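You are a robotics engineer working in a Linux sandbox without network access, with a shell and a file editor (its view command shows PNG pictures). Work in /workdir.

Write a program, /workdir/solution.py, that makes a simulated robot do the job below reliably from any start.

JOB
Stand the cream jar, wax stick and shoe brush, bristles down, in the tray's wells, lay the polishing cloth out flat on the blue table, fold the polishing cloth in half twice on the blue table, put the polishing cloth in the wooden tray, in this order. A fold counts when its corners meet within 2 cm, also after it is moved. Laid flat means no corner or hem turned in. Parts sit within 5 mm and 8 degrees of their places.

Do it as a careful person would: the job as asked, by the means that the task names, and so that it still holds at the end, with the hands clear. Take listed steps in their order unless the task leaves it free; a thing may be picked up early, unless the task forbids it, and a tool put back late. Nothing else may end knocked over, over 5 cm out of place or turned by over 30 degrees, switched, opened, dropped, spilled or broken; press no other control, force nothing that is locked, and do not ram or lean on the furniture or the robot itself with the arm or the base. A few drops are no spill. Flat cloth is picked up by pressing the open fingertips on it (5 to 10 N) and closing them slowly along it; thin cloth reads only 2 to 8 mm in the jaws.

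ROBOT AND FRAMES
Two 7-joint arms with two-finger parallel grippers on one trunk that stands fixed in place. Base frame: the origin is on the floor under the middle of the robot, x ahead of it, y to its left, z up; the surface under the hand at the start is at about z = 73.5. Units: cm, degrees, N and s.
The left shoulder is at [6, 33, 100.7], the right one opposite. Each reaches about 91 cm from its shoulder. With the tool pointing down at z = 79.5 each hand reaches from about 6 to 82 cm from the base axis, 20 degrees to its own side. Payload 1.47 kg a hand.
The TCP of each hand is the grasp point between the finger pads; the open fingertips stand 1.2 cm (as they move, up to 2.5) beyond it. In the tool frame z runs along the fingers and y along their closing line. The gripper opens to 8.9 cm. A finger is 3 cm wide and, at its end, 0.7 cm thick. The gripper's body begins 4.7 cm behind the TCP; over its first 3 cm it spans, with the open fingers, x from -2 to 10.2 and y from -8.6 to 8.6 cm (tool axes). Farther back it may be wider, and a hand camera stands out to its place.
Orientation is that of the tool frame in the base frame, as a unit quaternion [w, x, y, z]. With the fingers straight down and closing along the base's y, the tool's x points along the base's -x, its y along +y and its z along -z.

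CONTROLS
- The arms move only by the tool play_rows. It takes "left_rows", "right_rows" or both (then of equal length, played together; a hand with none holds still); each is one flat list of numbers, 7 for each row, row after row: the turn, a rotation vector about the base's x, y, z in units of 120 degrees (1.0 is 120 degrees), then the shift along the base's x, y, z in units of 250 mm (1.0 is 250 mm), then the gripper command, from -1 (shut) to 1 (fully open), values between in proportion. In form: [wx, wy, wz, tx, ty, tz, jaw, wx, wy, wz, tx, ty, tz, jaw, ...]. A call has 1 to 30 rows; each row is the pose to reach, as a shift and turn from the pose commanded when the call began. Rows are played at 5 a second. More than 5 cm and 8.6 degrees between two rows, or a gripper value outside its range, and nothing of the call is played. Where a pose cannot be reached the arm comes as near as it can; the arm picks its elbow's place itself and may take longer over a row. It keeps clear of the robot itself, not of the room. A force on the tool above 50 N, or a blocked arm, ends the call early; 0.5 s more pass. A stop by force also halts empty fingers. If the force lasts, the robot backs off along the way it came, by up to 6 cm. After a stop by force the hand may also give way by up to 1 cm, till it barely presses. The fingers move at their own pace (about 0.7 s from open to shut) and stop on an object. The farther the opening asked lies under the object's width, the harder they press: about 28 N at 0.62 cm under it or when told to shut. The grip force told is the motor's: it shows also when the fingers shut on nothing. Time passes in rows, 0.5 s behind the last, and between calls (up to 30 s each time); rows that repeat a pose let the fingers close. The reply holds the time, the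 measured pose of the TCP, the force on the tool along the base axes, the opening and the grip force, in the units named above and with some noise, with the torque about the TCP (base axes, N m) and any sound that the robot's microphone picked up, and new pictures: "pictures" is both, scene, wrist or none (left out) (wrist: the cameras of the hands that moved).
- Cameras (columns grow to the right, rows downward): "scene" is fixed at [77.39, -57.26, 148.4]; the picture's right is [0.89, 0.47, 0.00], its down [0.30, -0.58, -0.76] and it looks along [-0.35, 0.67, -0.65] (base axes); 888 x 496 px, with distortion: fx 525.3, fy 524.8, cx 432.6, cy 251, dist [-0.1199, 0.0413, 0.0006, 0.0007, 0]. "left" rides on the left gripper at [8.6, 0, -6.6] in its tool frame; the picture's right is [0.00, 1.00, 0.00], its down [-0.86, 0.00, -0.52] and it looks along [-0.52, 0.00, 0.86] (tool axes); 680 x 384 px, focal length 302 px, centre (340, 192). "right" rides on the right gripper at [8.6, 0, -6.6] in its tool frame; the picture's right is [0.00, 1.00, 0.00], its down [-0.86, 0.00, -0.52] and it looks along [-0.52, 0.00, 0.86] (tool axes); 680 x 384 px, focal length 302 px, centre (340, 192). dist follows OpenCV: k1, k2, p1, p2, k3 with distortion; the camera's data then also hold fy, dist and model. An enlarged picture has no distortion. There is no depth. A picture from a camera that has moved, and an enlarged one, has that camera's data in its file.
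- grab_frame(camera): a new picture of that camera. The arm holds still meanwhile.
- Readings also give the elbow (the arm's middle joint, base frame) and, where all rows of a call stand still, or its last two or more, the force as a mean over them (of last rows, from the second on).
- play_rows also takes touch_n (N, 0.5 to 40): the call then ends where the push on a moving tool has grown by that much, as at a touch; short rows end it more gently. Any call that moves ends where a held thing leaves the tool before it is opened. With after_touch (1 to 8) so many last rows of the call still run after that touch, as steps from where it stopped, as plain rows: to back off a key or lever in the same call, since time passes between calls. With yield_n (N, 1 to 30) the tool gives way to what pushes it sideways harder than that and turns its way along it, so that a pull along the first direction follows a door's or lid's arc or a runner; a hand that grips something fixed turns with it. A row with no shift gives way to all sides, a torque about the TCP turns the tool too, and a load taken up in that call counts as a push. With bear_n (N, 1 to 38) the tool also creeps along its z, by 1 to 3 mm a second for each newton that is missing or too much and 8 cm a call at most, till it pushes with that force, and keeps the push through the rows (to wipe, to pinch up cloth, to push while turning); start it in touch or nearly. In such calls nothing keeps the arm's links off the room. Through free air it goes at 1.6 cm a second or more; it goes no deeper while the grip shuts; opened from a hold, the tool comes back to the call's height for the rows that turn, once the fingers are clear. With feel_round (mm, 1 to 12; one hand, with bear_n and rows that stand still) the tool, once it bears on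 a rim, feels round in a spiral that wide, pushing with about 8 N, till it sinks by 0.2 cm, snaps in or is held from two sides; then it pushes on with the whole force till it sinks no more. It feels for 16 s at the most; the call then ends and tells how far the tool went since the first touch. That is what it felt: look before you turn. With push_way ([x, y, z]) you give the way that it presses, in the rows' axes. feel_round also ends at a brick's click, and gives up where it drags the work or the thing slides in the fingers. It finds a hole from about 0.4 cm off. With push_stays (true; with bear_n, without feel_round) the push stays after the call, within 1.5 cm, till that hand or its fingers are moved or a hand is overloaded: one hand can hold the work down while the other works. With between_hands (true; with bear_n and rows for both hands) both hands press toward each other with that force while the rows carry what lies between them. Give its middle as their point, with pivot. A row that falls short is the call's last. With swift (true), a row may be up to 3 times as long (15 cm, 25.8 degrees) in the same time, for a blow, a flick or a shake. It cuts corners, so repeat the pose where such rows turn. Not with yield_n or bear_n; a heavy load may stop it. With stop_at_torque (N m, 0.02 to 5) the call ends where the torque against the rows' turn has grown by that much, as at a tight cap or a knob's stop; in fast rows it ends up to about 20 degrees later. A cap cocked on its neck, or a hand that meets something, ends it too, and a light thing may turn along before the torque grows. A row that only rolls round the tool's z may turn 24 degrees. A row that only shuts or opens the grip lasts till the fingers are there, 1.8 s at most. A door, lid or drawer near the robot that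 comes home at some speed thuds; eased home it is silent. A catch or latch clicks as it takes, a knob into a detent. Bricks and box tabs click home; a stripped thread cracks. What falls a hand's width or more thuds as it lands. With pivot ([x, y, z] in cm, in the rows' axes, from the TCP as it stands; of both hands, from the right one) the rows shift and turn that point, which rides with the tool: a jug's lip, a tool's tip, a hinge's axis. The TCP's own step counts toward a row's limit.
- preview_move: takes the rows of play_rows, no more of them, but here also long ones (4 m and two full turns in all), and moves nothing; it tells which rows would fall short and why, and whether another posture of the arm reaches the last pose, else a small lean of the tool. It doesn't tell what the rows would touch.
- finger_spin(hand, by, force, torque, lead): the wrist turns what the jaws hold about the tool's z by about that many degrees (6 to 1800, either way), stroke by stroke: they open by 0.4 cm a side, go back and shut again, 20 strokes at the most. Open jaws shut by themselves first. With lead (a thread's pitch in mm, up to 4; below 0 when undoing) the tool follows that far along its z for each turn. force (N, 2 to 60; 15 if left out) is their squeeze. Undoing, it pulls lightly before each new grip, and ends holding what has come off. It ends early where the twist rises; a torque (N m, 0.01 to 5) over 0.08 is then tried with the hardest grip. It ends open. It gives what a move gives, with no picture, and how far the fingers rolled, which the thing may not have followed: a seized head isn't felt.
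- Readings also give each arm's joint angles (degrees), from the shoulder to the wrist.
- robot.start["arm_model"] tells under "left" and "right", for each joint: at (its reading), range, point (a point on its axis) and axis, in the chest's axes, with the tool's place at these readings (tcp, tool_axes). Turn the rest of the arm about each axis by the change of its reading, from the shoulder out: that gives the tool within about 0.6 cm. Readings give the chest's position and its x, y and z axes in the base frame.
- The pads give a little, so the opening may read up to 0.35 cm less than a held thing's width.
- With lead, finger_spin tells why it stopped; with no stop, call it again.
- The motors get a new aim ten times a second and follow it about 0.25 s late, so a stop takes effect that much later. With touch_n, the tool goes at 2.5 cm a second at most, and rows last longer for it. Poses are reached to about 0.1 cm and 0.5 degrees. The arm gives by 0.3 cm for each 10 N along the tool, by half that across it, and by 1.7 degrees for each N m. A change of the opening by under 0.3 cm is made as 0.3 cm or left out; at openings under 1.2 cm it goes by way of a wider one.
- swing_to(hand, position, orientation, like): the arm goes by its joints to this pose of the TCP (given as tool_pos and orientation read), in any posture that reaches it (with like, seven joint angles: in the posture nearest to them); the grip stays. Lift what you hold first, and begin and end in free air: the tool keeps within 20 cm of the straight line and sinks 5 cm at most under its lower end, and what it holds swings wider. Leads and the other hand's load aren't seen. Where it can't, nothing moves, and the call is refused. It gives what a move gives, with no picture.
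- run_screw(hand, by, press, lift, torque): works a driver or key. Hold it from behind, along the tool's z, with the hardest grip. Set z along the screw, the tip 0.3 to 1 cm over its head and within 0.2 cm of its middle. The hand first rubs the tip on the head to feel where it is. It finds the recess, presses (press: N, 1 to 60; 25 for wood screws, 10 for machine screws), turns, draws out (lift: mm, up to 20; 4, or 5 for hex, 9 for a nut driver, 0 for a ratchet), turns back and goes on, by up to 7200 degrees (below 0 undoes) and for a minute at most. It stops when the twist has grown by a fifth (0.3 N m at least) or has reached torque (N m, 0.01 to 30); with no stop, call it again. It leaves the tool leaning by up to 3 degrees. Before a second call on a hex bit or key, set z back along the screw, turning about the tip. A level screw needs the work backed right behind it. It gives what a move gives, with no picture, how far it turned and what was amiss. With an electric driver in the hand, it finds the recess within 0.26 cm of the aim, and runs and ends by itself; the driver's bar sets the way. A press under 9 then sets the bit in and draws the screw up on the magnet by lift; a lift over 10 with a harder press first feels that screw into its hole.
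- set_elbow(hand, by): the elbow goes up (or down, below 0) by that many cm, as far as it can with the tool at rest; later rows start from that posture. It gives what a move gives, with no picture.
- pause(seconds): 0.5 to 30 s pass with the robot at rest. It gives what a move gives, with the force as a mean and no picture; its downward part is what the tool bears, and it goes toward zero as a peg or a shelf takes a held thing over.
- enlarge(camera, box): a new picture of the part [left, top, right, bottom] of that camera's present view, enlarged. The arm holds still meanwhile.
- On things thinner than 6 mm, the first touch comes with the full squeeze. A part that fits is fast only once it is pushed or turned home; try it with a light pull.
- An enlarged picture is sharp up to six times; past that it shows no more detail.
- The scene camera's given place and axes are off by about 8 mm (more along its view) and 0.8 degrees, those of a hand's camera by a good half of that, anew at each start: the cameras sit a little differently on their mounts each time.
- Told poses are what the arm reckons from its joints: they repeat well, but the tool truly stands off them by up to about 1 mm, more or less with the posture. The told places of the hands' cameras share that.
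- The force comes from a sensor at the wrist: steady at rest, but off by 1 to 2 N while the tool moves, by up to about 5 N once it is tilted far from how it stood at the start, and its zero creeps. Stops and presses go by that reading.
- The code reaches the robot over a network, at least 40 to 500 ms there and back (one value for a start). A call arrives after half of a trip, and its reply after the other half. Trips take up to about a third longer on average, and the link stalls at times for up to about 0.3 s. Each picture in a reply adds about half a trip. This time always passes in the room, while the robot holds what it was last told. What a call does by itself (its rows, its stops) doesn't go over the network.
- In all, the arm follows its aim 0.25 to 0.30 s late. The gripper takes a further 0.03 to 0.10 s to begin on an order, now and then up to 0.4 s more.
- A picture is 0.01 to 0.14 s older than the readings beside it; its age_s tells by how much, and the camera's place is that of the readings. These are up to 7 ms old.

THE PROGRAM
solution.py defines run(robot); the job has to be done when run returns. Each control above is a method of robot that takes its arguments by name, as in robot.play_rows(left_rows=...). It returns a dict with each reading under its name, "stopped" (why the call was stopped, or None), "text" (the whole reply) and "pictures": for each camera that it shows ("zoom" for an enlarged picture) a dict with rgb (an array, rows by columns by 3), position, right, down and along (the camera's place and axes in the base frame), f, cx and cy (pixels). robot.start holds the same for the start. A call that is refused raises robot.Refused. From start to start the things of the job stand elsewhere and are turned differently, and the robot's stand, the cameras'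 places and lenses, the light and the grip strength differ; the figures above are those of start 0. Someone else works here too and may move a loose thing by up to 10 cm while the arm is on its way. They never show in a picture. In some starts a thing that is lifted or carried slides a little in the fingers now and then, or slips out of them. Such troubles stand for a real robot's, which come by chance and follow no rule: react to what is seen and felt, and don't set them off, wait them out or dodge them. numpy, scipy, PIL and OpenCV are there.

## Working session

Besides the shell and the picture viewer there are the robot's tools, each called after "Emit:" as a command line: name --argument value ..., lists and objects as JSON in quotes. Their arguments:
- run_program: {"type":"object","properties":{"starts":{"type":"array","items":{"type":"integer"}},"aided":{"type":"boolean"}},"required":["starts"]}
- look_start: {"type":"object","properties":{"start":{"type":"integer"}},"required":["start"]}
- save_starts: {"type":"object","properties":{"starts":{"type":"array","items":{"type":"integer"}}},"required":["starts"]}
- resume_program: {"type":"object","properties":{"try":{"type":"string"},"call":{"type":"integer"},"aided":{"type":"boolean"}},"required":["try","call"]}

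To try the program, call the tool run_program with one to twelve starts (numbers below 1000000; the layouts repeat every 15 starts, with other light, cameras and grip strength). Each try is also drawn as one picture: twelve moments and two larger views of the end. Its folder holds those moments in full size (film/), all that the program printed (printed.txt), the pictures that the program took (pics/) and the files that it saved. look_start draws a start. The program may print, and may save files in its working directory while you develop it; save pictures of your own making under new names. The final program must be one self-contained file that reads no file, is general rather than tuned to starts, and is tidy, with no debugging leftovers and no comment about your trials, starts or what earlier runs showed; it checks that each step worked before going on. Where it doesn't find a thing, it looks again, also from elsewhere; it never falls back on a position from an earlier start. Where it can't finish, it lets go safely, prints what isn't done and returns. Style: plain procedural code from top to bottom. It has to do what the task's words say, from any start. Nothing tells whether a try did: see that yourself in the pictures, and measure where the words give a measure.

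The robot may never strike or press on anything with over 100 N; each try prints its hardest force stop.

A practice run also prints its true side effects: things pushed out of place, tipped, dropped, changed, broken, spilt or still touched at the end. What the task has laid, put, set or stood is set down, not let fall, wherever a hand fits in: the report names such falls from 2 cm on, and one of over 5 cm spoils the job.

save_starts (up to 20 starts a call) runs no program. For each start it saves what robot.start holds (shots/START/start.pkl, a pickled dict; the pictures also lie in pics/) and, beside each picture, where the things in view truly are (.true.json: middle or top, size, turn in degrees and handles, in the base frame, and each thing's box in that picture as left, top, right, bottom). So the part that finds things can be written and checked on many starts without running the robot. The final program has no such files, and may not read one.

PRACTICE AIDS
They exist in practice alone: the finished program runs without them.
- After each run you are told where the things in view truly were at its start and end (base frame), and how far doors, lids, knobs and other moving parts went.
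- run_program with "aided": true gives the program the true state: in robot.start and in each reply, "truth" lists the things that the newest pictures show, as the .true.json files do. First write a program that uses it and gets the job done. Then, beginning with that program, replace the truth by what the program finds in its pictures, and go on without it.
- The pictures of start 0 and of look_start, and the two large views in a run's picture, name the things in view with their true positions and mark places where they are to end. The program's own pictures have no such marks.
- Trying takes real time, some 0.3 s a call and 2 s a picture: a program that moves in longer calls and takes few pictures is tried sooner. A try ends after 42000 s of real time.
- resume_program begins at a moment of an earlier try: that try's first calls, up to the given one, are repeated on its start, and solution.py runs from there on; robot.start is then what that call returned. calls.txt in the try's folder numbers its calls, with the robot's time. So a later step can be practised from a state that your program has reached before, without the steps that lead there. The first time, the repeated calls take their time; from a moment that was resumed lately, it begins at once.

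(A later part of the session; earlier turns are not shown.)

```bash
cd /workdir && sed -n 520,1020p solution.py
```

```text
    fits = (np.abs(misfit(values)[:len(strength)]) < 1.0) & (strength > 0.5)
    return values[:3], fits.sum() / max((strength >= 0).sum(), 40)


def calibrate_camera(hand, pictures):
    """Find how a camera sits on its mount, from pictures of the tray that are ordered from far to near."""
    fits = []
    for shift in [np.zeros(2), *circle((0, 0), 0.6, 6), *circle((0, 0), 1.1, 8)]:
        S["mount"][hand] = np.append(shift, np.zeros(4))
        tray, _ = fit_tray(pictures[:-1], S["tray"], calibrate=True, reaches=(14, 10, 6, 4))
        fits.append((fit_tray(pictures, tray, calibrate=True, reaches=(12, 8, 5, 3, 2))[1], S["mount"][hand]))
        if fits[-1][0] > 0.87:
            break
    S["mount"][hand] = max(fits, key=lambda fit: fit[0])[1]


def measure_table(pictures):
    """The blue table's lowest and highest x and y."""
    grid = map_points((20, -70), (105, 70), 0.4, 0.0)
    blue = np.any([sample(colours(picture)["blue"], project(picture, grid)) > 0.5 for picture in pictures], 0)
    labels, count = ndimage.label(ndimage.binary_opening(blue, iterations=2))
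    if not count:
        return None
    spots = grid[labels == np.argmax(np.bincount(labels[labels > 0]))][:, :2]
    return np.percentile(spots, [0.1, 99.9], axis=0) + [[-0.2], [0.2]]


def edge_near(picture, x, ys):
    """The x of the edge that runs along these ys near this x, at the height of the table."""
    for reach in (18, 5):
        points = np.stack(np.broadcast_arrays(x, ys, S["z"]), -1)
        found, _, strength = find_edges(picture, points, np.array([0.0, 1.0, 0.0]), reach)
        spots = on_level(picture, found[strength > 0.5], 0.0)
        x = np.median(spots[:, 0]) if len(spots) > len(ys) / 4 else x
    return x


# ---------------------------------------------------------------- finding the three things
# A thing's frame is (middle of its foot, its axes).

def rounded_block(size, radius, low, high):
    corners = rectangle((0, 0), np.array(size) - 2 * radius)
    return np.vstack([lathe((0.4 * radius, low), (radius, low + 0.6 * radius), (radius, high - radius),
                            (0.75 * radius, high - 0.3 * radius), (0.1 * radius, high))[::2] + [*corner, 0]
                      for corner in corners])


# The convex parts of each thing, from the top down; the colour is that of the part named by "tinted".
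THINGS = {
    "cream jar": {"width": 4.4, "span": 4.4, "height": 4.0, "grip": 3.1, "colour": "pale", "tinted": 0,
                  "parts": [lathe((2.25, 3.95)), lathe((2.2, 0.0), (2.25, 3.95))]},
    "wax stick": {"width": 2.2, "span": 2.2, "height": 5.8, "grip": 3.0, "colour": "red", "tinted": 1,
                  "parts": [lathe((0.93, 3.9), (0.93, 5.2), (0.58, 5.8)), lathe((1.1, 0.0), (1.1, 3.9))]},
    "shoe brush": {"width": 3.4, "span": 8.5, "height": 3.5, "grip": 2.8, "colour": "wood", "tinted": 0,
                   "parts": [rounded_block((8.5, 3.43), 0.6, 1.7, 3.5),
                             np.vstack([np.c_[rectangle((0, 0), (7.9, 2.9)), [z] * 4] for z in (0.0, 1.7)])]},
}


def placed(points, frame):
    return frame[0] + np.asarray(points) @ frame[1].T


def middle_of(name, frame):
    return placed(UP * THINGS[name]["height"] / 2, frame)


def tilt_of(frame):
    return float(np.degrees(np.arccos(np.clip(frame[1][2, 2], -1, 1))))


def tipped(name, middle, heading, tilt):
    """The frame of the thing with its middle here, tipped by so much about its x axis, which has this heading."""
    axes = about(UP, heading) @ about((1, 0, 0), tilt)
    return middle - axes[:, 2] * THINGS[name]["height"] / 2, axes


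def silhouette(picture, points, count=48):
    """Points along the outline of a convex body as this picture shows it, with directions."""
    order = cv2.convexHull(project(picture, points).astype(np.float32), returnPoints=False)[:, 0]
    corners = points[np.append(order, order[0])]
    arc = np.append(0, np.cumsum(length(np.diff(project(picture, corners), axis=0))))
    marks = (np.arange(count) + 0.5) * arc[-1] / count
    side = np.clip(np.searchsorted(arc, marks) - 1, 0, len(order) - 1)
    share = ((marks - arc[side]) / np.maximum(arc[side + 1] - arc[side], 1e-6))[:, None]
    return corners[side] * (1 - share) + corners[side + 1] * share, unit(corners[side + 1] - corners[side])


def appearance(name, picture, frame, hidden=0.0):
    """The thing's visible edges, as points and directions, and the pixels of each of its two parts."""
    bodies = [placed(np.maximum(part, [-9, -9, hidden]), frame) for part in THINGS[name]["parts"]]
    covered, edges, masks = np.zeros_like(picture["clear"]), [], [None, None]
    for k in (0, 1) if (picture["told_place"] - middle_of(name, frame)) @ frame[1][:, 2] > 0 else (1, 0):
        points, tangents = silhouette(picture, bodies[k])
        edges.append(np.c_[points, tangents][sample(covered, project(picture, points)) < 0.5])
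        masks[k] = hull_mask(picture, bodies[k]) & ~covered & picture["clear"]
        covered |= hull_mask(picture, bodies[k], grow=1)
    return *np.hsplit(np.vstack(edges), 2), masks


def agreement(name, picture, frame, hidden=0.0, colourless=0.15):
    """How well the picture shows the thing at this frame, by edges all round it and by colour: 0 to 1."""
    points, tangents, masks = appearance(name, picture, frame, hidden)
    middle, pixels, tinted = middle_of(name, frame), project(picture, points), masks[THINGS[name]["tinted"]]
    tolerance = max(1.4, 0.08 * picture["f"] / length(middle - picture["told_place"]))
    found, _, strength = find_edges(picture, points, tangents, tolerance + 1)
    fits = (length(found - pixels) < tolerance) & (strength > 0.4)
    sectors = np.floor(np.arctan2(*(pixels - pixels.mean(0)).T) * 4 / np.pi) % 8
    shares = sorted(fits[own].mean() for own in [(sectors == k) & (strength >= 0) for k in range(8)] if own.sum() > 1)
    if len(shares) < 3:
        return 0.0
    coloured = colours(picture)[THINGS[name]["colour"]][tinted].sum() / max(tinted.sum(), 10)
    return (np.mean(shares) + np.mean(shares[:(len(shares) + 1) // 3])) / 2 * min(1.0, colourless + coloured / 0.5)


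def fit_thing(name, pictures, frame, shifts, turns=(), slack=0.8, hidden=0.0):
    """Move a thing's frame along and about these axes till its outline fits; also tells how well."""
    shifts, turns = np.reshape(shifts, (-1, 3)), np.reshape(turns, (-1, 3))
    middle = middle_of(name, frame)

    def moved(values):
        turn = Rotation.from_rotvec(values[len(shifts):] @ turns / 4).as_matrix()
        return middle + values[:len(shifts)] @ shifts + turn @ (frame[0] - middle), turn @ frame[1]

    def misfit(values):
        guess = moved(values)
        return np.concatenate([((project(picture, placed(own, guess)) - found) * normals).sum(1)
                               * np.maximum(strength, 0)
                               for picture, own, found, normals, strength in edges] + [0.6 * values])

    values = np.zeros(len(shifts) + len(turns))
    scale = max(picture["f"] / length(middle - picture["told_place"]) for picture in pictures)
    for reach in np.maximum(np.array([1, 0.7, 0.4, 0.2, 0.1]) * slack * scale, 2.0):
        current, edges = moved(values), []
        for picture in pictures:
            points, tangents, _ = appearance(name, picture, current, hidden)
            edges.append((picture, (points - current[0]) @ current[1], *find_edges(picture, points, tangents, reach)))
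        values = least_squares(misfit, values, loss="cauchy", f_scale=reach / 4, max_nfev=6).x
    return moved(values), np.mean([agreement(name, picture, moved(values), hidden) for picture in pictures])


def fit_resting(name, pictures, frame, slacks=(0.3, 0.9), hidden=0.0):
    """Slide and turn the thing on what it rests on till its outline fits; also tells how well."""
    turns = [UP] * (name == "shoe brush" or tilt_of(frame) > 5) + [frame[1][:, 0]] * (5 < tilt_of(frame) < 75)
    return max((fit_thing(name, pictures, frame, np.eye(3)[:2], turns, slack, hidden) for slack in slacks),
               key=lambda fit: fit[1])


def over_tray(points, margin=0.0, middle=(0.0, 0.0), size=TRAY_SIZE):
    local = (np.asarray(points)[..., :2] - S["tray"][:2]) @ about(UP, S["tray"][2])[:2, :2]
    return (np.abs(local - middle) < np.array(size) / 2 + margin).all(-1)


def over_bay(points, margin=0.0):
    return over_tray(points, margin, BAY_MIDDLE, BAY_SIZE)


def over_table(points, margin=0.0):
    xy = np.asarray(points)[..., :2]
    return ((xy > S["table"][0] - margin) & (xy < S["table"][1] + margin)).all(-1)


def ground(points):
    """The height over the table of the top on which a thing rests at these points."""
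    return np.where(over_bay(points), TRAY_FLOOR, TRAY_HEIGHT * over_tray(points, 0.5))


def red_spots(picture, height):
    """Where the largest red patches over the table are, if they lie at this height."""
    _, _, stats, middles = cv2.connectedComponentsWithStats(colours(picture)["red"].astype(np.uint8))
    spots = [on_level(picture, middles[i], height) for i in np.argsort(-stats[1:, 4]) + 1 if stats[i, 4] >= 8]
    return [spot for spot in spots if over_table(spot, np.array([0, 4]))][:6]


def standing_guesses(name, picture, level):
    """Frames at which the thing may stand on a top of this level, by its colour and the outline of its own top."""
    thing, cell = THINGS[name], 0.2
    if name == "wax stick":
        return [(at_height(spot, level), np.eye(3)) for spot in red_spots(picture, level + 1.8) if ground(spot) == level]
    grid = map_points(S["table"][0] - 10, S["table"][1] + 10, cell, level + thing["height"] - 0.2)
    pixels = project(picture, grid)
    down, across = np.gradient(cv2.GaussianBlur(sample(picture["log"], pixels), (0, 0), 0.8), axis=(0, 1))
    tensor = np.stack([(down * down).sum(-1), (down * across).sum(-1), (across * across).sum(-1)], -1)
    tensor = (tensor / (tensor[..., :1] + tensor[..., 2:] + 0.006)).astype(np.float32)
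    inside = sample(colours(picture)[thing["colour"]], pixels)
    top = circle((0, 0), 2.2, 40) if name == "cream jar" else rectangle((0, 0), (8.4, 3.3))
    scores, turns = [], np.arange(0, 180, 6.0 if name == "shoe brush" else 180.0)
    for turn in turns:
        corners = top @ about(UP, turn)[:2, :2].T
        points, tangents = outline(corners, 0.3)
        rim, body = np.zeros((51, 51, 3), np.float32), np.zeros((51, 51), np.float32)
        np.add.at(rim, tuple(np.round(points / cell).astype(int).T + 25),
                  np.c_[tangents[:, 1] ** 2, -2 * tangents[:, 0] * tangents[:, 1], tangents[:, 0] ** 2])
        cv2.fillConvexPoly(body, np.round(0.8 * corners[:, ::-1] / cell).astype(np.int32) + 25, 1.0)
        edge = sum(cv2.filter2D(tensor[..., k], -1, rim[..., k]) for k in range(3)) / len(points)
        scores.append(edge * cv2.filter2D(inside, -1, body / body.sum()))
    score = np.max(scores, 0) * (over_table(grid, np.array([-1, 5])) & (ground(grid) == level))
    peaks = np.argwhere((score == ndimage.maximum_filter(score, 15)) & (score > 0.2))
    peaks = sorted(map(tuple, peaks), key=lambda peak: -score[peak])[:3]
    return [(at_height(grid[peak], level), about(UP, turns[np.argmax([s[peak] for s in scores])])) for peak in peaks]


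def fallen_guesses(name, picture):
    """Frames at which the thing may have come to rest after it slipped out of the fingers."""
    guesses = [guess for level in (0.0, TRAY_FLOOR, TRAY_HEIGHT) for guess in standing_guesses(name, picture, level)
               if length(guess[0] - on_tray(WELLS[name])) > 0.8]
    headings = range(0, 360, 30)
    if name == "cream jar":
        guesses += [tipped(name, foot + 2.2 * UP, heading, 90.0) for foot, _ in guesses for heading in headings[:6]]
        guesses += [tipped(name, on_tray(WELLS[name], 3.4), heading, 42.0) for heading in headings]
    if name == "wax stick":
        guesses += [tipped(name, at_height(spot[:2] + way(heading - 90.0), ground(spot) + 1.1), heading, 90.0)
                    for spot in red_spots(picture, 1.1)[:2] for heading in headings]
    return guesses


def rolled_as_seen(name, picture, frame):
    """The brush's frame, rolled about its length till its back is where the picture is yellower than its bristles."""
    woody = np.clip(hues(picture)[1] - S["cast"][picture["hand"]][1] - 0.27, -0.08, 0.08) * colours(picture)["wood"]
    rolls = [fit_resting(name, [picture], tipped(name, middle_of(name, frame), angle_of(frame[1][:, 0]), tilt))[0]
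             for tilt in (0, 87, -87, 180)]
    parts = [appearance(name, picture, roll)[2] for roll in rolls]
    return rolls[np.argmax([woody[back].sum() - woody[bristles].sum() for back, bristles in parts])]


def ended_as_seen(name, picture, frame):
    """The lying jar's frame, turned end for end if its yellowish label is seen where its white lid should be."""
    ends = [frame, tipped(name, middle_of(name, frame), angle_of(frame[1][:, 0]) + 180.0, 90.0)]
    band = np.array([[*2.2 * way(angle), z] for angle in range(40, 141, 5) for z in np.arange(0.7, 1.5, 0.1)])
    return max(ends, key=lambda own: sample(hues(picture)[1], project(picture, placed(band, own))).mean())


def in_view(picture, point, margin=15):
    pixel = project(picture, point)
    size = np.array(picture["clear"].shape[::-1])
    return bool((pixel > margin).all() and (pixel < size - margin).all()
                and picture["clear"][int(pixel[1]), int(pixel[0])])


def likelihood(name, foot):
    """A weight that is lower off the table, where a close look has missed, and away from where the thing was carried."""
    misses = sum(length(spot - foot) < 2.5 for spot in S["misses"])
    astray = name in S["carried"] and length(S["carried"][name] - foot[:2]).min() > 8.0
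    return 0.8 ** ~over_table(foot, 0.5) * 0.4 ** misses * 0.7 ** astray


def search_thing(name, pictures, least=0.25):
    """The frame of the thing where these pictures show it best and where it is likely to be; or None."""
    found, fallen = [], name in S["carried"]
    for picture in pictures:
        for guess in fallen_guesses(name, picture) if fallen else standing_guesses(name, picture, 0.0):
            frame, quality = fit_resting(name, [picture], guess)
            if fallen and name == "shoe brush":
                frame, quality = fit_resting(name, [picture], rolled_as_seen(name, picture, frame), [0.3])
            others = [other for other in pictures if other is not picture and in_view(other, middle_of(name, frame))]
            if others and quality > 0.3:
                quality = 0.6 * quality + 0.4 * fit_resting(name, others, frame, [0.5])[1]
            found += [(frame, quality * likelihood(name, frame[0]))] if quality > least else []
    return max(found, key=lambda fit: fit[1], default=[None])[0]


# ---------------------------------------------------------------- getting to know the place

def look_down(attempt=0):
    """Pictures of the whole table from above, one from each hand; each attempt looks from elsewhere."""
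    x, y, height = [(62.0, 0.0, 42.0), (54.0, 6.0, 42.0), (65.0, 10.0, 34.0), (47.0, -5.0, 42.0)][attempt % 4]
    move({hand: [raised(hand, 18.0), reaching(hand, *view_pose((x, y + SIDE[hand] * 20.0), height))] for hand in HANDS},
         step=4.8, widths=dict.fromkeys(HANDS, FULL_OPEN), settle=2)
    for hand in HANDS:
        unwind(hand)
    return [take_picture(hand) for hand in HANDS]


def free_spot(pictures, near, radius):
    """The spot closest to this one with so much bare blue table all round it, or with the most that there is."""
    grid = map_points(*S["table"], 0.5, 0.0)
    blue = np.any([sample(colours(picture)["blue"], project(picture, grid)) > 0.5 for picture in pictures], 0)
    room = 0.5 * ndimage.distance_transform_edt(np.pad(ndimage.median_filter(blue, 3), 1))[1:-1, 1:-1]
    spots = grid[room >= min(radius, room.max())][:, :2]
    return spots[np.argmin(length(spots - near))]


def lane():
    """The y of the middle of the free table beside the tray."""
    (_, right), (_, left) = S["table"]
    sides = on_tray(rectangle((0, 0), TRAY_SIZE))[:, 1]
    return (right + sides.min()) / 2 if sides.min() - right > left - sides.max() else (left + sides.max()) / 2


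def feel_table(spot):
    """Measure the table's height by touching it."""
    travel({"right": pose(at_height(spot, 6.0), 0.0)})
    if touch_down("right", 8.0):
        S["now"] = S["robot"].pause(seconds=0.5)
        S["z"] = tcp("right")[2] - tip_length(FULL_OPEN) - 0.03 * max(force("right")[2], 0.0)


def survey(attempt):
    """Find the table and the tray, and see how the cameras sit on the hands; tells whether that worked."""
    S["mount"] = dict.fromkeys(HANDS, np.zeros(6))
    move({hand: [raised(hand, 30.0), pose(at_height((46.0, SIDE[hand] * 25.0), 33.0), 0.0)] for hand in HANDS},
         step=4.8, settle=0)
    pictures = look_down(attempt)
    S["cast"] = {picture["hand"]: measure_cast(picture) for picture in pictures}
    S["table"] = measure_table(pictures)
    if S["table"] is None:
        return False
    feel_table(free_spot(pictures, (45.0, -20.0), 7.0))
    travel({"right": pose(at_height((S["table"][0][0] + 0.5, -12.0), 14.0), -90.0)})
    over_edge = take_picture("right")
    S["tray"] = search_tray(pictures)
    for hand, views in (("left", [((2, -2), 18.5, -90, 10), ((1, -2), 11.0, 0, 15)]),
                        ("right", [((2, -10), 20.0, 90, 31), ((-2, -7), 11.5, 40, 20)])):
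        park(OTHER[hand])
        for offset, height, heading, pitch in views:
            travel({hand: reaching(hand, at_height(S["tray"][:2] + offset, height), heading, pitch * way(heading))})
            pictures.append(take_picture(hand))
        calibrate_camera(hand, [picture for picture in pictures if picture["hand"] == hand])
    S["tray"], quality = fit_tray(pictures, fit_tray(pictures[:2], S["tray"], reaches=(10, 6, 4, 2))[0], calibrate=True)
    S["table"] = measure_table(pictures[:2])
    S["edge"] = edge_near(over_edge, S["table"][0][0], np.arange(-20.0, 5.0, 0.5))
    return quality > 0.3


def refresh_tray(pictures):
    """Check that the tray is where it was, else find it anew; tells whether it is seen."""
    tray, quality = fit_tray(pictures, S["tray"])
    if quality < 0.6:
        anew = fit_tray(pictures, search_tray(pictures), reaches=(10, 6, 4, 2.5, 2))
        tray, quality = max((tray, quality), anew, key=lambda fit: fit[1])
    if quality >= 0.45:
        S["tray"] = tray
    return quality >= 0.45


# ---------------------------------------------------------------- room among the things

def gap_to(name, frame, points):
    """The distance of each point from a thing; below zero inside it."""
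    thing = THINGS[name]
    local = np.abs((points - middle_of(name, frame)) @ frame[1])
    if name == "shoe brush":
        beyond = local - np.array([thing["span"], thing["width"], thing["height"]]) / 2
    else:
        beyond = np.c_[length(local[:, :2]) - thing["width"] / 2, local[:, 2] - thing["height"] / 2]
    return length(np.maximum(beyond, 0)) + np.minimum(beyond.max(1), 0)


def clearance(points, name):
    """The least room that these points have from the tray, the other things and the surroundings."""
    gaps = [gap_to(other, frame, points) for other, frame in S["frames"].items() if other != name]
    floor = points[:, 2] - S["z"] - TRAY_HEIGHT * (over_tray(points, 0.4) & ~over_bay(points, -0.5))
    return min(np.min(gap) for gap in [*gaps, floor + 0.6, -np.max(intrusions(points), 0)])


def in_cloth(points, pictures):
    """Which points lie before the cloth in all pictures that show them, and so may lie in it."""
    inside, seen = points[:, 2] < S["z"] + 9.0, False
    for picture in pictures:
        pixels = project(picture, points)
        shown = sample(picture["clear"], pixels) > 0.5
        inside = inside & (~shown | (sample(colours(picture)["cloth"], pixels) > 0.3))
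        seen = seen | shown
    return inside & seen


# ---------------------------------------------------------------- standing the things in the wells
# A hold is a thing's frame in the axes of the tool that grips it.

def well_frame(name):
    return on_tray(WELLS[name], TRAY_FLOOR), about(UP, S["tray"][2] + 90.0)


def hold_of(frame, hand_pose):
    axes = tool_axes(*hand_pose[1:])
    return (frame[0] - hand_pose[0]) @ axes, axes.T @ frame[1]


def frame_of(hold, hand_pose):
    return in_base(hold[0], hand_pose), tool_axes(*hand_pose[1:]) @ hold[1]


def pose_for(hand, hold, frame, turn=0.0):
    """The hand's pose that brings what it holds to this frame, turned about the vertical."""
    axes = about(UP, turn) @ frame[1] @ hold[1].T
    return pose(frame[0] - axes @ hold[0], *heading_and_lean(axes, outward(hand, frame[0])))


def squared(name, hold):
    """The hold once the closing fingers have turned and centred the thing between them."""
    axes = hold[1]
    up = unit(axes[:, 2] * [1, 0, 1])
    long = np.cross([0, 1, 0], up)
    long = long * np.sign(long @ axes[:, 0]) if name == "shoe brush" else long
    axes = np.c_[long, np.cross(up, long), up]
    grip = placed(UP * THINGS[name]["grip"], hold) * [1, 0, 1]
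    return grip - up * THINGS[name]["grip"], axes


def is_tipped(frame):
    return tilt_of(frame) > 15


def girth(name, frame, heading):
    """The thing's size between the fingers of a hand with this heading."""
    return THINGS[name]["span" if abs(way(heading + 90.0) @ frame[1][:2, 0]) > 0.7 else "width"]


def is_plain(name, frame, heading, roll):
    """Whether this grasp takes the standing thing squarely by its sides."""
    return not is_tipped(frame) and abs(roll) <= 4 and girth(name, frame, heading) == THINGS[name]["width"]


def grasp_pose(name, frame, heading, pitch, roll):
    """The pose at which the fingertips grip the thing, a standing one high enough to stay above the tray's rim."""
    if is_tipped(frame) or name == "shoe brush":
        heading = nearest_turn(angle_of(frame[1][:, 0]) + 90.0, heading, 180.0 if is_tipped(frame) else 90.0)
    lean = pitch * way(heading) + roll * way(heading + 90)
    axes, grip, lowest = tool_axes(heading, lean), placed(UP * THINGS[name]["grip"], frame), frame[0][2] + 2.25
    if is_tipped(frame):
        grip = middle_of(name, frame)
        lowest = max(S["z"] + ground(grip) + 0.2, grip[2] - 1.3)
    depth = (grip[2] - lowest - 1.5 * abs(axes[2, 0])) / -axes[2, 2]
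    return pose(grip + (depth - tip_length(girth(name, frame, heading))) * axes[:, 2], heading, lean)


def strain(hand, hand_pose):
    """A cost for poses near the end of the arm's reach or of the wrist's roll."""
    spare = min(spare_reach(hand, hand_pose), spare_reach(hand, shifted(hand_pose, 5 * UP)))
    if spare < 0.4:
        return np.inf
    return max(0.0, 2.5 - spare) + max(0.0, abs(hand_pose[1] - outward(hand, hand_pose[0])) - 100) / 25


def best_turn(hand, name, hold, goal):
    """The turn of the thing at its goal that suits the hand best, with its cost."""
    options, width = [], min(THINGS[name]["span" if abs(hold[1][1, 0]) > 0.7 else "width"] + 1.4, FULL_OPEN)
    for turn in range(0, 360, 180 if name == "shoe brush" and over_tray(goal[0]) else 30):
        hand_pose = pose_for(hand, hold, goal, turn)
        room = clearance(hand_points(hand_pose, width), name)
        options.append((strain(hand, hand_pose) + (np.inf if room < 0.3 else 6 * max(0.0, 0.8 - room))
                        + 0.5 * abs(way(hand_pose[1] - S["tray"][2])[0]), turn))
    return min(options)


def table_pose(hand, name, hold):
    """The cost and the pose of setting the thing down on the free spot: upright if it can be, else on its side."""
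    options = []
    for tilt in (0.0, 90.0, -90.0):
        goal = tipped(name, at_height(S["spot"], THINGS[name]["width" if tilt else "height"] / 2), 0.0, tilt)
        cost, turn = best_turn(hand, name, hold, goal)
        options.append((cost + abs(tilt) / 4, pose_for(hand, hold, goal, turn)))
    return min(options, key=lambda option: option[0])


def plan_grasp(name, frame, pictures):
    """The best hand, grasp and opening for the thing, and whether it can go straight to its well so; or None.

    A tipped thing is gripped along the axis that it has tipped about.
    """
    best, lying, along = (np.inf, None), is_tipped(frame), angle_of(frame[1][:, 0])
    headings = along + np.arange(90 * lying, 360, 180 if lying else 90 if name == "shoe brush" else 15)
    leans = product(range(-35, 56, 5), [0]) if lying else product(range(-30, 31, 10), range(-20, 21, 4))
    for hand, (pitch, roll), heading in product(HANDS, sorted(leans, key=length), headings):
        heading = nearest_turn(heading, outward(hand, frame[0]))
        hand_pose = grasp_pose(name, frame, heading, pitch, roll)
        cost, hold = strain(hand, hand_pose) + (pitch / 18) ** 2 + abs(roll) / 2, hold_of(frame, hand_pose)
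        plain, size = is_plain(name, frame, heading, roll), girth(name, frame, heading)
        if cost >= best[0] or roll and size > FULL_OPEN - 1.4:
            continue
        direct = best_turn(hand, name, squared(name, hold), well_frame(name))[0] if plain else np.inf
        detour = np.inf if direct < 8 else 8 + table_pose(hand, name, hold)[0]
        for width in np.minimum(size + np.array([2.4, 1.4]), FULL_OPEN):
            fingers, body = (np.vstack([in_base(points, shifted(hand_pose, lift * UP)) for lift in lifts])
                             for points, lifts in ((finger_points(width), (0, 2)), (body_points(width), (0,))))
            room = min(clearance(fingers, name), clearance(body, name) - 0.3)
            total = (cost + min(direct, detour) + size + 2.4 - width
                     + (np.inf if room < 0.2 else 4 * max(0.0, 0.8 - room))
                     + 0.5 * max(np.max(intrusions(body + 8 * UP)), 0.0)
                     + 30 * in_cloth(fingers, pictures).mean() + 10 * in_cloth(body, pictures).mean())
            if total < best[0]:
                best = (total, (hand, (heading, pitch, roll), width, direct <= detour))
    return best[1]


def look_closely(hand, name, frame):
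    """The thing's frame as the hand's camera now sees it, or None; also the picture."""
    picture = take_picture(hand)
    seen, _ = fit_resting(name, [picture], frame)
    quality = agreement(name, picture, seen, colourless=0.65)
    if quality < 0.6:
        seen = search_thing(name, [picture], least=0.6) or (seen if quality > 0.36 else None)
    if seen is None:
        S["misses"].append(frame[0])
    elif name == "cream jar" and tilt_of(seen) > 75:
        seen = ended_as_seen(name, picture, seen)
    return seen, picture


def close_in(name, frame, pictures):
    """Bring a hand close over the thing, following it if it has moved.
```

```bash
cd /workdir && sed -n 1020,1520p solution.py
```

```text
    """Bring a hand close over the thing, following it if it has moved.

    Gives the hand, the thing's frame, the grasp and whether that suits the well; or None.
    """
    for _ in range(3):
        plan, planned = plan_grasp(name, frame, pictures), frame
        if plan is None:
            S["misses"].append(frame[0])
            return None
        hand, grasp, width, direct = plan
        fingers = in_base(finger_points(width), grasp_pose(name, frame, *grasp))
        if in_cloth(fingers, pictures).mean() > 0.1 + 0.2 * S["drawn"]:
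            draw_cloth_away(pictures)
            return None
        park(OTHER[hand])
        for above in (4.0, -1.0):
            over = shifted(grasp_pose(name, frame, *grasp), (THINGS[name]["height"] + above + 2 * is_tipped(frame)) * UP)
            if above > 0:
                travel({hand: reaching(hand, *over, spare=0.3)}, {hand: width})
            else:
                go(hand, over, step=2.0, settle=2)
            frame, picture = look_closely(hand, name, frame)
            if frame is None:
                return None
            if length(frame[0] - planned[0]) > 1.5:
                pictures = [*pictures, picture]
                break
        else:
            return hand, frame, grasp, direct
    return None


def grip_thing(hand, name, frame, grasp):
    """Lower the hand and shut it on the thing; gives the hold, or None."""
    target = grasp_pose(name, frame, *grasp)
    go(hand, shifted(target, (tcp(hand)[2] - target[0][2] - 0.5) * UP), target, step=0.5, touch_n=6.0)
    if tcp(hand)[2] > target[0][2] + 0.5:
        return None
    set_jaws({hand: girth(name, frame, target[1]) / way(grasp[2])[0] - 1.0}, rows=5, wait=3)
    if not holds(hand):
        return None
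    if not is_plain(name, frame, target[1], grasp[2]):
        return hold_of(frame, pose_now(hand))
    gripped = frame_of(squared(name, hold_of(frame, pose_now(hand))), pose_now(hand))
    seen, quality = fit_thing(name, [take_picture(hand)], gripped, np.append(way(target[1]), 0.0), slack=0.4)
    return hold_of(seen if quality > 0.45 else gripped, pose_now(hand))


def holds(hand):
    """Whether the jaws, told to shut to a centimetre under the thing's width, stand at that width."""
    return 0.5 < opening(hand) - S["width"][hand] < 1.35


def carry(hand, name, hold, target, pictures):
    """Lift the thing just over what is in its way and bring the hand to the target; tells whether it came along."""
    body = placed(np.vstack([part * [share, 1, 1] for part in THINGS[name]["parts"] for share in (1.0, 0.6, 0.2)]), hold)
    ends = [pose_now(hand), target]
    lows = [in_base(body, end)[:, 2].min() - S["z"] for end in ends]
    for height in np.arange(TRAY_HEIGHT + 1.2, 11.0):
        over = [reaching(hand, *shifted(end, max(0.0, height - low) * UP), spare=0.3) for end, low in zip(ends, lows)]
        swept = np.vstack([in_base(body, [a + (b - a) * share for a, b in zip(*over)])
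                           for share in np.linspace(0, 1, 20)])
        if clearance(swept, name) > 1.0 and not in_cloth(swept[::3] - UP, pictures).any():
            break
    return not (go(hand, over[0], step=1.5, settle=0) or not holds(hand)
                or go(hand, over[1], target, step=2.5, settle=2) or not holds(hand))


def lower_into(hand, target, depth):
    """Lower the thing from this depth over the target, feeling round for the well; tells whether it is in."""
    for offset in [np.zeros(2), *circle((0, 0), 0.25, 6)]:
        aim = shifted(target, np.append(offset, 0.0))
        go(hand, shifted(aim, depth * UP), step=1.0)
        go(hand, shifted(aim, -0.3 * UP), step=0.25, touch_n=3.0)
        if tcp(hand)[2] - target[0][2] < 1.0:
            return True
        go(hand, shifted(pose_now(hand), 0.5 * UP), step=1.0, settle=0)
    return False


def put_in_well(hand, name, hold, pictures):
    """Carry the held thing to its well, see where that now is and lower it in; tells whether it went in."""
    rim = TRAY_HEIGHT - TRAY_FLOOR
    for _ in range(3):
        _, turn = best_turn(hand, name, hold, well_frame(name))
        target = pose_for(hand, hold, well_frame(name), turn)
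        if not carry(hand, name, hold, shifted(target, (rim + 1.5) * UP), pictures):
            return False
        picture = take_picture(hand)
        held = placed(np.vstack(THINGS[name]["parts"]), frame_of(hold, pose_now(hand)))
        picture["clear"] &= ~hull_mask(picture, held, 10)
        refresh_tray([picture])
        aim = pose_for(hand, hold, well_frame(name), turn)
        if length(aim[0] - target[0]) < 1.5:
            return lower_into(hand, aim, rim + 0.5)
    return False


def put_on_table(hand, name, hold, pictures):
    """Set the held thing down where it can be taken with a better grasp."""
    if carry(hand, name, hold, shifted(table_pose(hand, name, hold)[1], 2.0 * UP), pictures):
        touch_down(hand, 2.6)


def let_go(hand):
    set_jaws({hand: min(max(opening(hand), S["width"][hand] + 1.0) + 1.4, FULL_OPEN)}, rows=3)
    go(hand, raised(hand, 13.0), step=1.5)


def stands_in_well(name, picture, felt):
    """Whether the picture shows the thing in its well; it has to be plainer if the thing was not felt to go in."""
    frame, quality = fit_resting(name, [picture], well_frame(name), [0.4], hidden=TRAY_HEIGHT - TRAY_FLOOR)
    return quality > (0.3 if felt or name == "wax stick" else 0.57) and length(frame[0] - well_frame(name)[0]) < 0.5


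def stand_in_well(name):
    """Find the thing, carry it to its well and check that it stands there.

    One that slipped out over its well counts only if it seems to be in there and is seen nowhere else.
    """
    seems_in = False
    for attempt in range(16):
        pictures = look_down(attempt)
        refresh_tray(pictures)
        if seems_in and search_thing(name, pictures, least=0.6) is None:
            return True
        frames = {other: well_frame(other) if other in S["stood"] else search_thing(other, pictures) for other in THINGS}
        S["frames"] = {other: frame for other, frame in frames.items() if frame is not None}
        S["spot"] = free_spot(pictures, (52.0, lane() + 10.0), 7.0)
        near = frames[name] and close_in(name, frames[name], pictures)
        if not near:
            continue
        hand, frame, grasp, direct = near
        hold = grip_thing(hand, name, frame, grasp)
        felt = hold and direct and put_in_well(hand, name, hold, pictures) and holds(hand)
        if hold and holds(hand) and not felt:
            put_on_table(hand, name, hold, pictures)
        S["carried"][name] = np.linspace(frame[0], tcp(hand), 20)[:, :2]
        over_well = length((tcp(hand) - well_frame(name)[0])[:2]) < 3.0
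        let_go(hand)
        seems_in = over_well and stands_in_well(name, take_picture(hand), felt)
        if seems_in and felt:
            return True
    return False


# ---------------------------------------------------------------- seeing the cloth

def tray_mask(picture):
    corners = rectangle((0, 0), np.array(TRAY_SIZE) + 1.0)
    return hull_mask(picture, np.vstack([on_tray(corners, 0.0), on_tray(corners, 6.5)]))


def cloth_outline(pictures, height=0.2):
    """The outline of the cloth on the table, anticlockwise, with a point every 0.2 cm; or None."""
    grid = map_points(S["table"][0] - 4, S["table"][1] + 4, 0.1, height)
    inside, seen = True, False
    for picture in pictures:
        pixels = project(picture, grid)
        shown = sample(picture["clear"], pixels) > 0.99
        plain = over_table(grid, -1.5) & (sample(tray_mask(picture), pixels) < 0.01)
        yellow = sample(colours(picture)["cloth"], pixels) + over_bay(grid, -0.8) * sample(picture["glaring"], pixels)
        cloth = np.where(plain, sample(picture["not blue"], pixels), yellow)
        inside = inside & (~shown | (cloth > 0.5))
        seen = seen | shown
    mask = cv2.morphologyEx((inside & seen).astype(np.uint8), cv2.MORPH_OPEN, np.ones((3, 3), np.uint8))
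    mask = cv2.morphologyEx(mask, cv2.MORPH_CLOSE, cv2.getStructuringElement(cv2.MORPH_ELLIPSE, (13, 13)))
    contours = cv2.findContours(mask, cv2.RETR_EXTERNAL, cv2.CHAIN_APPROX_NONE)[0]
    contour = max(contours, key=cv2.contourArea, default=None)
    if contour is None or cv2.contourArea(contour) < 3000:
        return None
    points = ndimage.gaussian_filter1d(grid[contour[:, 0, 1], contour[:, 0, 0], :2], 1.5, axis=0, mode="wrap")
    points = points if area(points) > 0 else points[::-1]
    arc = np.append(0, np.cumsum(length(np.roll(points, -1, 0) - points)))
    return np.stack([np.interp(np.arange(0, arc[-1], 0.2), arc[:-1], own, period=arc[-1]) for own in points.T], 1)


def cross(a, b):
    return a[..., 0] * b[..., 1] - a[..., 1] * b[..., 0]


def area(polygon):
    return cross(polygon, np.roll(polygon, -1, 0)).sum() / 2


def straight_run(points):
    """How far these outline points go on nearly straight, in cm."""
    for count in range(10, min(len(points), 170), 3):
        aside = cross(points[3:count] - points[3], unit(points[count] - points[3]))
        if np.abs(aside).max() > 0.15 + 0.008 * count:
            break
    return 0.2 * count


def outline_corners(line):
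    """The outline's jutting points, each with its tip, the ways of its two legs and how like a corner it is."""
    before, after = unit(np.roll(line, 10, 0) - line), unit(np.roll(line, -10, 0) - line)
    bend = 180 - np.degrees(np.arctan2(cross(after, before), (after * before).sum(1))) % 360
    corners = []
    for index in np.flatnonzero((bend == ndimage.maximum_filter1d(bend, 17, mode="wrap")) & (bend > 30)):
        ahead = np.roll(line, -index, 0)
        sides = ahead, np.roll(ahead[::-1], 1, 0)
        legs = [unit(side[12:18].mean(0) - side[3:9].mean(0)) for side in sides]
        angle = np.degrees(np.arctan2(cross(*legs), legs[0] @ legs[1])) % 360
        starts = [side[3:9].mean(0) for side in sides]
        tip = starts[0] + legs[0] * cross(starts[1] - starts[0], legs[1]) / max(cross(*legs), 0.2)
        runs = [straight_run(side) for side in sides]
        likeness = (np.exp(-((angle - 88) / 22) ** 2) * np.exp(-(length(tip - line[index]) / 0.7) ** 2)
                    * np.prod(np.clip(np.array(runs) / 8, 0, 1) ** 0.5))
        corners.append({"index": index, "tip": tip if length(tip - line[index]) < 1 else line[index], "legs": legs,
                        "angle": angle, "runs": runs, "likeness": likeness})
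    return corners


def box_of(line):
    """The corners of the least rectangle round an outline, anticlockwise."""
    corners = cv2.boxPoints(cv2.minAreaRect(line.astype(np.float32))).astype(float)
    return corners if area(corners) > 0 else corners[::-1]


def square_of(line):
    """The four points where the sides of a squarish outline would meet."""
    tips = []
    for corner in box_of(line):
        ahead = np.roll(line, -np.argmin(length(line - corner)), 0)
        (a, u), (b, v) = [(side[12:27].mean(0), unit(side[35:50].mean(0) - side[12:27].mean(0)))
                          for side in (ahead, ahead[::-1])]
        tips.append(a + u * cross(b - a, v) / max(cross(u, v), 0.2))
    return np.array(tips)


def is_flat(line, slack):
    """Whether this is the outline of the whole cloth with nothing turned in, give or take the slack."""
    if area(line) < (CLOTH_SIZE - 1.1 - slack / 2) ** 2:
        return False
    tips = square_of(line)
    sides, apart = length(tips - np.roll(tips, 1, 0)), cdist(outline(tips, 0.2)[0], line)
    return sides.min() > CLOTH_SIZE - 1.8 - slack and max(apart.min(0).max(), apart.min(1).max()) < 0.85 + slack


def stuck_corner(line):
    """The place where the cloth, otherwise flat, has the very tip of a corner tucked in; or None."""
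    if not is_flat(line, 2.0 if area(line) > (CLOTH_SIZE - 1.4) ** 2 else 1.0):
        return None
    gaps = cdist(square_of(line), line)
    worst = gaps[gaps.min(1).argmax()]
    return line[worst.argmin()] if worst.min() > 0.75 else None


def close_up(hand, line):
    """An enlarged picture of the cloth from this hand's camera."""
    picture = take_picture(hand)
    pixels = project(picture, np.c_[line, np.full(len(line), S["z"] + 0.5)])
    box = np.clip([pixels.min(0) - 12, pixels.max(0) + 12], 0, np.array(picture["clear"].shape[::-1]) - 1)
    reply = S["robot"].enlarge(camera=hand, box=box.astype(int).ravel().tolist())
    return prepare(reply["pictures"]["zoom"], hand, opening(hand))


def shows_inner_edge(picture, line, turn, depth):
    """Whether a hem or ruck runs over the folded cloth at this angle to its sides, so deep inside its outline."""
    cell, (a, b) = 0.05, box_of(line)[:2]
    spin = about(UP, angle_of(b - a) + turn)
    local = line @ spin[:2, :2]
    grid = map_points(local.min(0) - 0.5, local.max(0) + 0.5, cell, 0.6 + ground(line.mean(0)))
    inside = cv2.fillPoly(np.zeros(grid.shape[:2], np.uint8), [np.int32((local - grid[0, 0, :2])[:, ::-1] / cell)], 1)
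    deep = ndimage.minimum_filter(inside, (int(2 * depth / cell), 21)) > 0
    pixels = project(picture, grid @ spin.T)
    clear = ndimage.minimum_filter(sample(picture["clear"], pixels), 25) > 0.99
    level = np.log(sample(picture["rgb"][..., :2].sum(-1), pixels) + 20)
    sharp = np.abs(ndimage.gaussian_filter(level, (1.5, 5.0), order=(2, 0))) > 0.018
    return cell ** 2 * np.sum(deep & clear & sharp) > 0.05


# ---------------------------------------------------------------- handling the cloth

EMPTY, ONE_LAYER, TWO_LAYERS, FOUR_LAYERS, WEDGED = 0.1, 0.17, 0.225, 0.37, 0.8


def look_at_cloth(middle=None):
    """Pictures from both hands, looking down on the free part of the table."""
    middle = np.array([57.0, lane()] if middle is None else middle)
    views = {hand: reaching(hand, *view_pose(middle + [-5.0, SIDE[hand] * 13.0], 40.0)) for hand in HANDS}
    move({hand: [raised(hand, 12.0), views[hand]] for hand in HANDS}, step=4.8,
         widths=dict.fromkeys(HANDS, FULL_OPEN), settle=2)
    for hand in HANDS:
        unwind(hand)
    pictures = [take_picture(hand) for hand in HANDS]
    return pictures


def see_cloth(middle=None):
    """The cloth's outline on the table or in the tray, or None."""
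    pictures = look_at_cloth(middle)
    line = cloth_outline(pictures)
    if line is None or over_tray(line, 2.0).any():
        pictures = look_at_cloth(S["tray"][:2] + [5.0, -3.0]) if line is None or over_bay(line.mean(0), 4.0) else pictures
        refresh_tray(pictures)
        line = cloth_outline(pictures, 1.0 if line is None or over_bay(line.mean(0)) else 0.2)
    return line


def has_moved(line, picture):
    """Whether this picture shows bare table where the cloth's rim should be, unless that proved untrue just before."""
    rim = line + unit(np.roll(line, -5, 0) - np.roll(line, 5, 0))[:, ::-1] * [-0.8, 0.8]
    pixels = project(picture, np.c_[rim, np.full(len(rim), S["z"] + 0.2)])
    bare = sample(colours(picture)["blue"], pixels).sum() / max(sample(picture["clear"], pixels).sum(), 30)
    moved = bare > 0.2 and length(line.mean(0) - S["alarm"]) > 0.5
    S["alarm"] = line.mean(0) if moved else S["alarm"]
    return moved


def pinch_pose(spot, heading, pitch=0.0, width=PINCH_WIDTH):
    """The pose at which the fingertips rest on the table at this spot."""
    lean = pitch * way(heading)
    axes = tool_axes(heading, lean)
    return pose(at_height(spot, 0.0) - tip_length(width) * axes[:, 2] + 1.2 * np.sign(pitch) * axes[:, 0], heading, lean)


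def pinch_options(line, corner):
    """For each hand the poses that pinch the cloth near an outline's corner, each with its cost."""
    cell, options = 0.1, {hand: [] for hand in HANDS}
    mask = cv2.fillPoly(np.zeros((200, 200), np.uint8), [np.int32(np.round((line - corner["tip"]) / cell)) + 100], 1)
    depth = cell * ndimage.distance_transform_edt(mask)
    offsets = np.mgrid[-6.4:6.5:0.2, -6.4:6.5:0.2].reshape(2, -1).T
    on_table = over_table(corner["tip"] + offsets, -2.5)
    for heading in angle_of(corner["legs"][0]) + np.arange(0, 360, 15):
        tips = rectangle((0, 0), (1.8, PINCH_WIDTH + 1.2)) @ about(UP, heading)[:2, :2].T
        fitting = offsets[on_table & (sample(depth, (offsets[:, None] + tips) / cell + 100).min(1) >= 0.6)]
        for hand in HANDS if len(fitting) else ():
            offset, own = fitting[np.argmin(length(fitting))], nearest_turn(heading, outward(hand, corner["tip"]))
            for pitch in sorted(range(-25, 26, 5), key=abs):
                hand_pose = pinch_pose(corner["tip"] + offset, own, pitch)
                cost = strain(hand, hand_pose) + abs(pitch) / 8 + length(offset) / 2
                if cost < np.inf and clearance(hand_points(hand_pose), None) > 0.4:
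                    options[hand].append((cost, hand_pose))
                    break
    return options


def rub(pushes, widths):
    """Open or shut the fingertips slowly, pressed down so far; a hand that slides keeps one of them at rest."""
    rows = {}
    for hand, push in pushes.items():
        start, slide, (_, y, z) = opening(hand), S["slide"][hand], axes_now(hand).T
        rows[hand] = [[0, 0, 0, *(slide * (w - start) / 2 * y - (tip_length(w) - tip_length(start)) * z - push * UP) / 25,
                       jaw_command(w)] for w in [widths[0], *widths, widths[-1], widths[-1]]]
    S["width"].update(dict.fromkeys(pushes, widths[-1]))
    play(rows)


def hover_over(hand, grasp):
    return reaching(hand, *shifted(grasp, 7.0 * UP), spare=0.3)


def hover(grasps, line, width):
    """Bring the open hands over these grasps; tells whether the cloth is still where it was seen."""
    travel({hand: hover_over(hand, own) for hand, own in grasps.items()}, dict.fromkeys(grasps, width), height=10.0)
    return not has_moved(line, take_picture(next(iter(grasps))))


def come_down(grasps):
    """Lower the hands to these grasps, each till its fingertips touch."""
    move({hand: [shifted(own, 1.4 * UP)] for hand, own in grasps.items()}, step=0.5, settle=0, touch_n=6.0)
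    for hand, own in grasps.items():
        go(hand, shifted(own, -0.5 * UP), step=0.25, settle=0, touch_n=3.0)


def pinch(grasps, push, slides):
    """Press the open fingertips on the cloth, close them and lift a little."""
    S["width"].update(dict.fromkeys(grasps, PINCH_WIDTH))
    come_down(grasps)
    S["slide"].update(zip(grasps, slides))
    rub(dict.fromkeys(grasps, push), np.linspace(PINCH_WIDTH, 0.0, 8))
    move({hand: [shifted(pose_now(hand), 1.5 * UP)] for hand in grasps}, step=0.75, settle=2)


def pinch_rim(grasps, line):
    """Pinch the cloth near its rim, with the inner fingers at rest; gives the hands that then hold it."""
    holding = []
    for attempt in range(3):
        inward = {hand: unit(line.mean(0) - own[0][:2]) for hand, own in grasps.items() if hand not in holding}
        pinch({hand: shifted(grasps[hand], 0.5 * attempt * np.append(own, 0.0)) for hand, own in inward.items()},
              0.42, [np.clip(1.5 * own @ way(grasps[hand][1] + 90), -1, 1) for hand, own in inward.items()])
        holding = [hand for hand in grasps if opening(hand) >= ONE_LAYER]
        if len(holding) == len(grasps):
            break
        release([hand for hand in grasps if hand not in holding])
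    return holding


def room_to_open(hand):
    """How wide the pinching fingers can open where they are, up to a little more than before the pinch."""
    for width in np.arange(PINCH_WIDTH + 1.0, 1.4, -0.5):
        opened = shifted(pose_now(hand), S["slide"][hand] * width / 2 * axes_now(hand)[:, 1] + 0.3 * UP)
        if clearance(hand_points(opened, width), None) > 0.3:
            break
    return width


def release(hands):
    """Set the pinched cloth down and rub the pinched ridge flat with the opening fingertips."""
    for hand in hands:
        touch_down(hand, tcp(hand)[2] - S["z"] - tip_length(0.0) + 0.2, push=2.5, step=0.25)
    rub(dict.fromkeys(hands, 0.12), [0.0, *np.linspace(1.0, min(map(room_to_open, hands)), 8)])
    move({hand: [raised(hand, 8.0)] for hand in hands}, step=2.0, settle=0)


def draw_cloth_away(pictures):
    """Press the open fingertips on the crumpled cloth and slide it away from the things that it crowds."""
    S["drawn"] += 1
    line, feet = cloth_outline(pictures, 1.0), np.array([frame[0][:2] for frame in S["frames"].values()])
    if line is None:
        return

    def depth(points):
        return np.array([cv2.pointPolygonTest(np.float32(line), point, True) for point in points.tolist()])

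    def crowding(shift):
        astray = ~over_table(line + shift, -1.0) | over_tray(line + shift, 1.0)
        return sum(depth(feet - share * shift).max() for share in (0.25, 0.5, 0.75, 1.0)) + 40 * astray.mean()

    shift = np.append(min(circle((0, 0), 7.0), key=crowding), 0.0)
    spots = map_points(line.min(0), line.max(0), 0.5, 0.0).reshape(-1, 3)[:, :2]
    spot = spots[np.argmax(np.minimum(depth(spots), cdist(spots, feet).min(1) - 4.0))]
    presses = [(hand, pinch_pose(spot, outward(hand, spot) + turn, pitch))
               for hand, turn, pitch in product(HANDS, range(-90, 91, 30), (0, 10, 20))]
    hand, press = min(presses, key=lambda own: strain(*own) + strain(own[0], shifted(own[1], shift))
                      + length(own[1][2]) / 10 + abs(unit(shift)[:2] @ way(own[1][1] + 90.0))
                      + 9.0 * (clearance(hand_points(own[1]), None) < 0.4) - SIDE[own[0]] * spot[1] / 20)
    park(OTHER[hand])
    if hover({hand: press}, line, PINCH_WIDTH):
        come_down({hand: press})
        start = shifted(pose_now(hand), -0.2 * UP)
        go(hand, start, shifted(start, shift), step=0.5, touch_n=20.0)
        go(hand, raised(hand, 10.0), step=1.5, settle=0)


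def tip_pose(hand, xy, height, heading, lean=(0.0, 0.0)):
    """The pose with the shut fingertips at this place, leaning outward if need be."""
    tip = at_height(xy, height)
    _, _, lean = reaching(hand, tip - tip_length(0.0) * tool_axes(heading, lean)[:, 2], heading, lean, spare=0.8)
    return pose(tip - tip_length(0.0) * tool_axes(heading, lean)[:, 2], heading, lean)


# ---------------------------------------------------------------- laying the cloth out
# A lay is a list of stations: how far the fingertips are beyond the table's near edge, how far each hand is
# to its own side of where it would be in the lane, and how high.

LAY_BY_ONE = [(12.0, -6.0, 39.0), (4.0, -11.0, 39.0), (6.0, -10.0, 34.0), (23.0, 2.0, 14.0), (37.0, 12.0, 1.5)]
LAY_OVER_EDGE = [(10.0, 0.0, 33.0), (-5.0, 0.0, 33.0), (-5.0, 0.0, 15.0), (6.0, 0.0, 9.0), (24.0, 0.0, 4.0),
                 (32.0, 0.0, 1.2)]
LAY_TOWARD = [(38.0, 0.0, 33.0), (42.0, 0.0, 31.0), (42.0, 0.0, 27.5), (27.0, 0.0, 18.5), (11.0, 0.0, 3.3),
              (5.5, 0.0, 1.2)]
HALF_OPEN = 470.0


def along_lane(stations, gap, headings):
    """The hands' paths through these stations, side by side at this gap."""
    return {hand: [tip_pose(hand, (S["table"][0][0] + x, lane() + SIDE[hand] * (gap / 2 + aside)), height, heading)
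                   for x, aside, height in stations] for hand, heading in headings.items()}


def side_by_side(grasps):
    """The gap between these grasps, and their headings once the hands have turned to stand side by side."""
    if len(grasps) == 1:
        return 0.0, {hand: float(np.clip(own[1], -60, 60)) for hand, own in grasps.items()}
    between = (grasps["left"][0] - grasps["right"][0])[:2]
    return length(between), {hand: own[1] + nearest_turn(90.0 - angle_of(between), 0.0) for hand, own in grasps.items()}


def lifted_off(grasps):
    """These grasps lifted, and a pair of them turned a little toward standing side by side."""
    middle = np.mean([own[0] for own in grasps.values()], 0)
    turn = 0.25 * (side_by_side(grasps)[1]["left"] - grasps["left"][1]) if len(grasps) == 2 else 0.0
    over = middle + [min(0.0, 60.0 - middle[0]) / 2, 0.0, 14.0]
    return {hand: reaching(hand, over + about(UP, turn) @ (position - middle), heading + turn, lean)
            for hand, (position, heading, lean) in grasps.items()}


def hang_and_lay(hands, stations):
    """Lift the pinched cloth till it hangs free, draw it taut and lay it out through these stations."""
    grasps = {hand: pose_now(hand) for hand in hands}
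    gap, headings = side_by_side(grasps)
    stopped = (move({hand: [own] for hand, own in lifted_off(grasps).items()}, step=3.0, settle=0)
               or move(along_lane(stations[:1], gap, headings), step=3.0))
    if len(hands) == 2 and not stopped:
        move(along_lane(stations[:1], 34.0, headings), step=0.25, settle=0, touch_n=2.0)
        gap = side_by_side({hand: pose_now(hand) for hand in hands})[0] - 0.5
    if stopped or move(along_lane(stations, gap, headings), step=2.5):
        put_cloth_down(hands)
    else:
        release(hands)


def put_cloth_down(hands):
    """After a carry has failed, lay the cloth down with a hand that still holds it."""
    holding = [hand for hand in hands if opening(hand) > EMPTY]
    if len(hands) == 2 and holding:
        set_jaws({OTHER[holding[0]]: PINCH_WIDTH})
        park(OTHER[holding[0]])
        hang_and_lay(holding[:1], LAY_BY_ONE)
```

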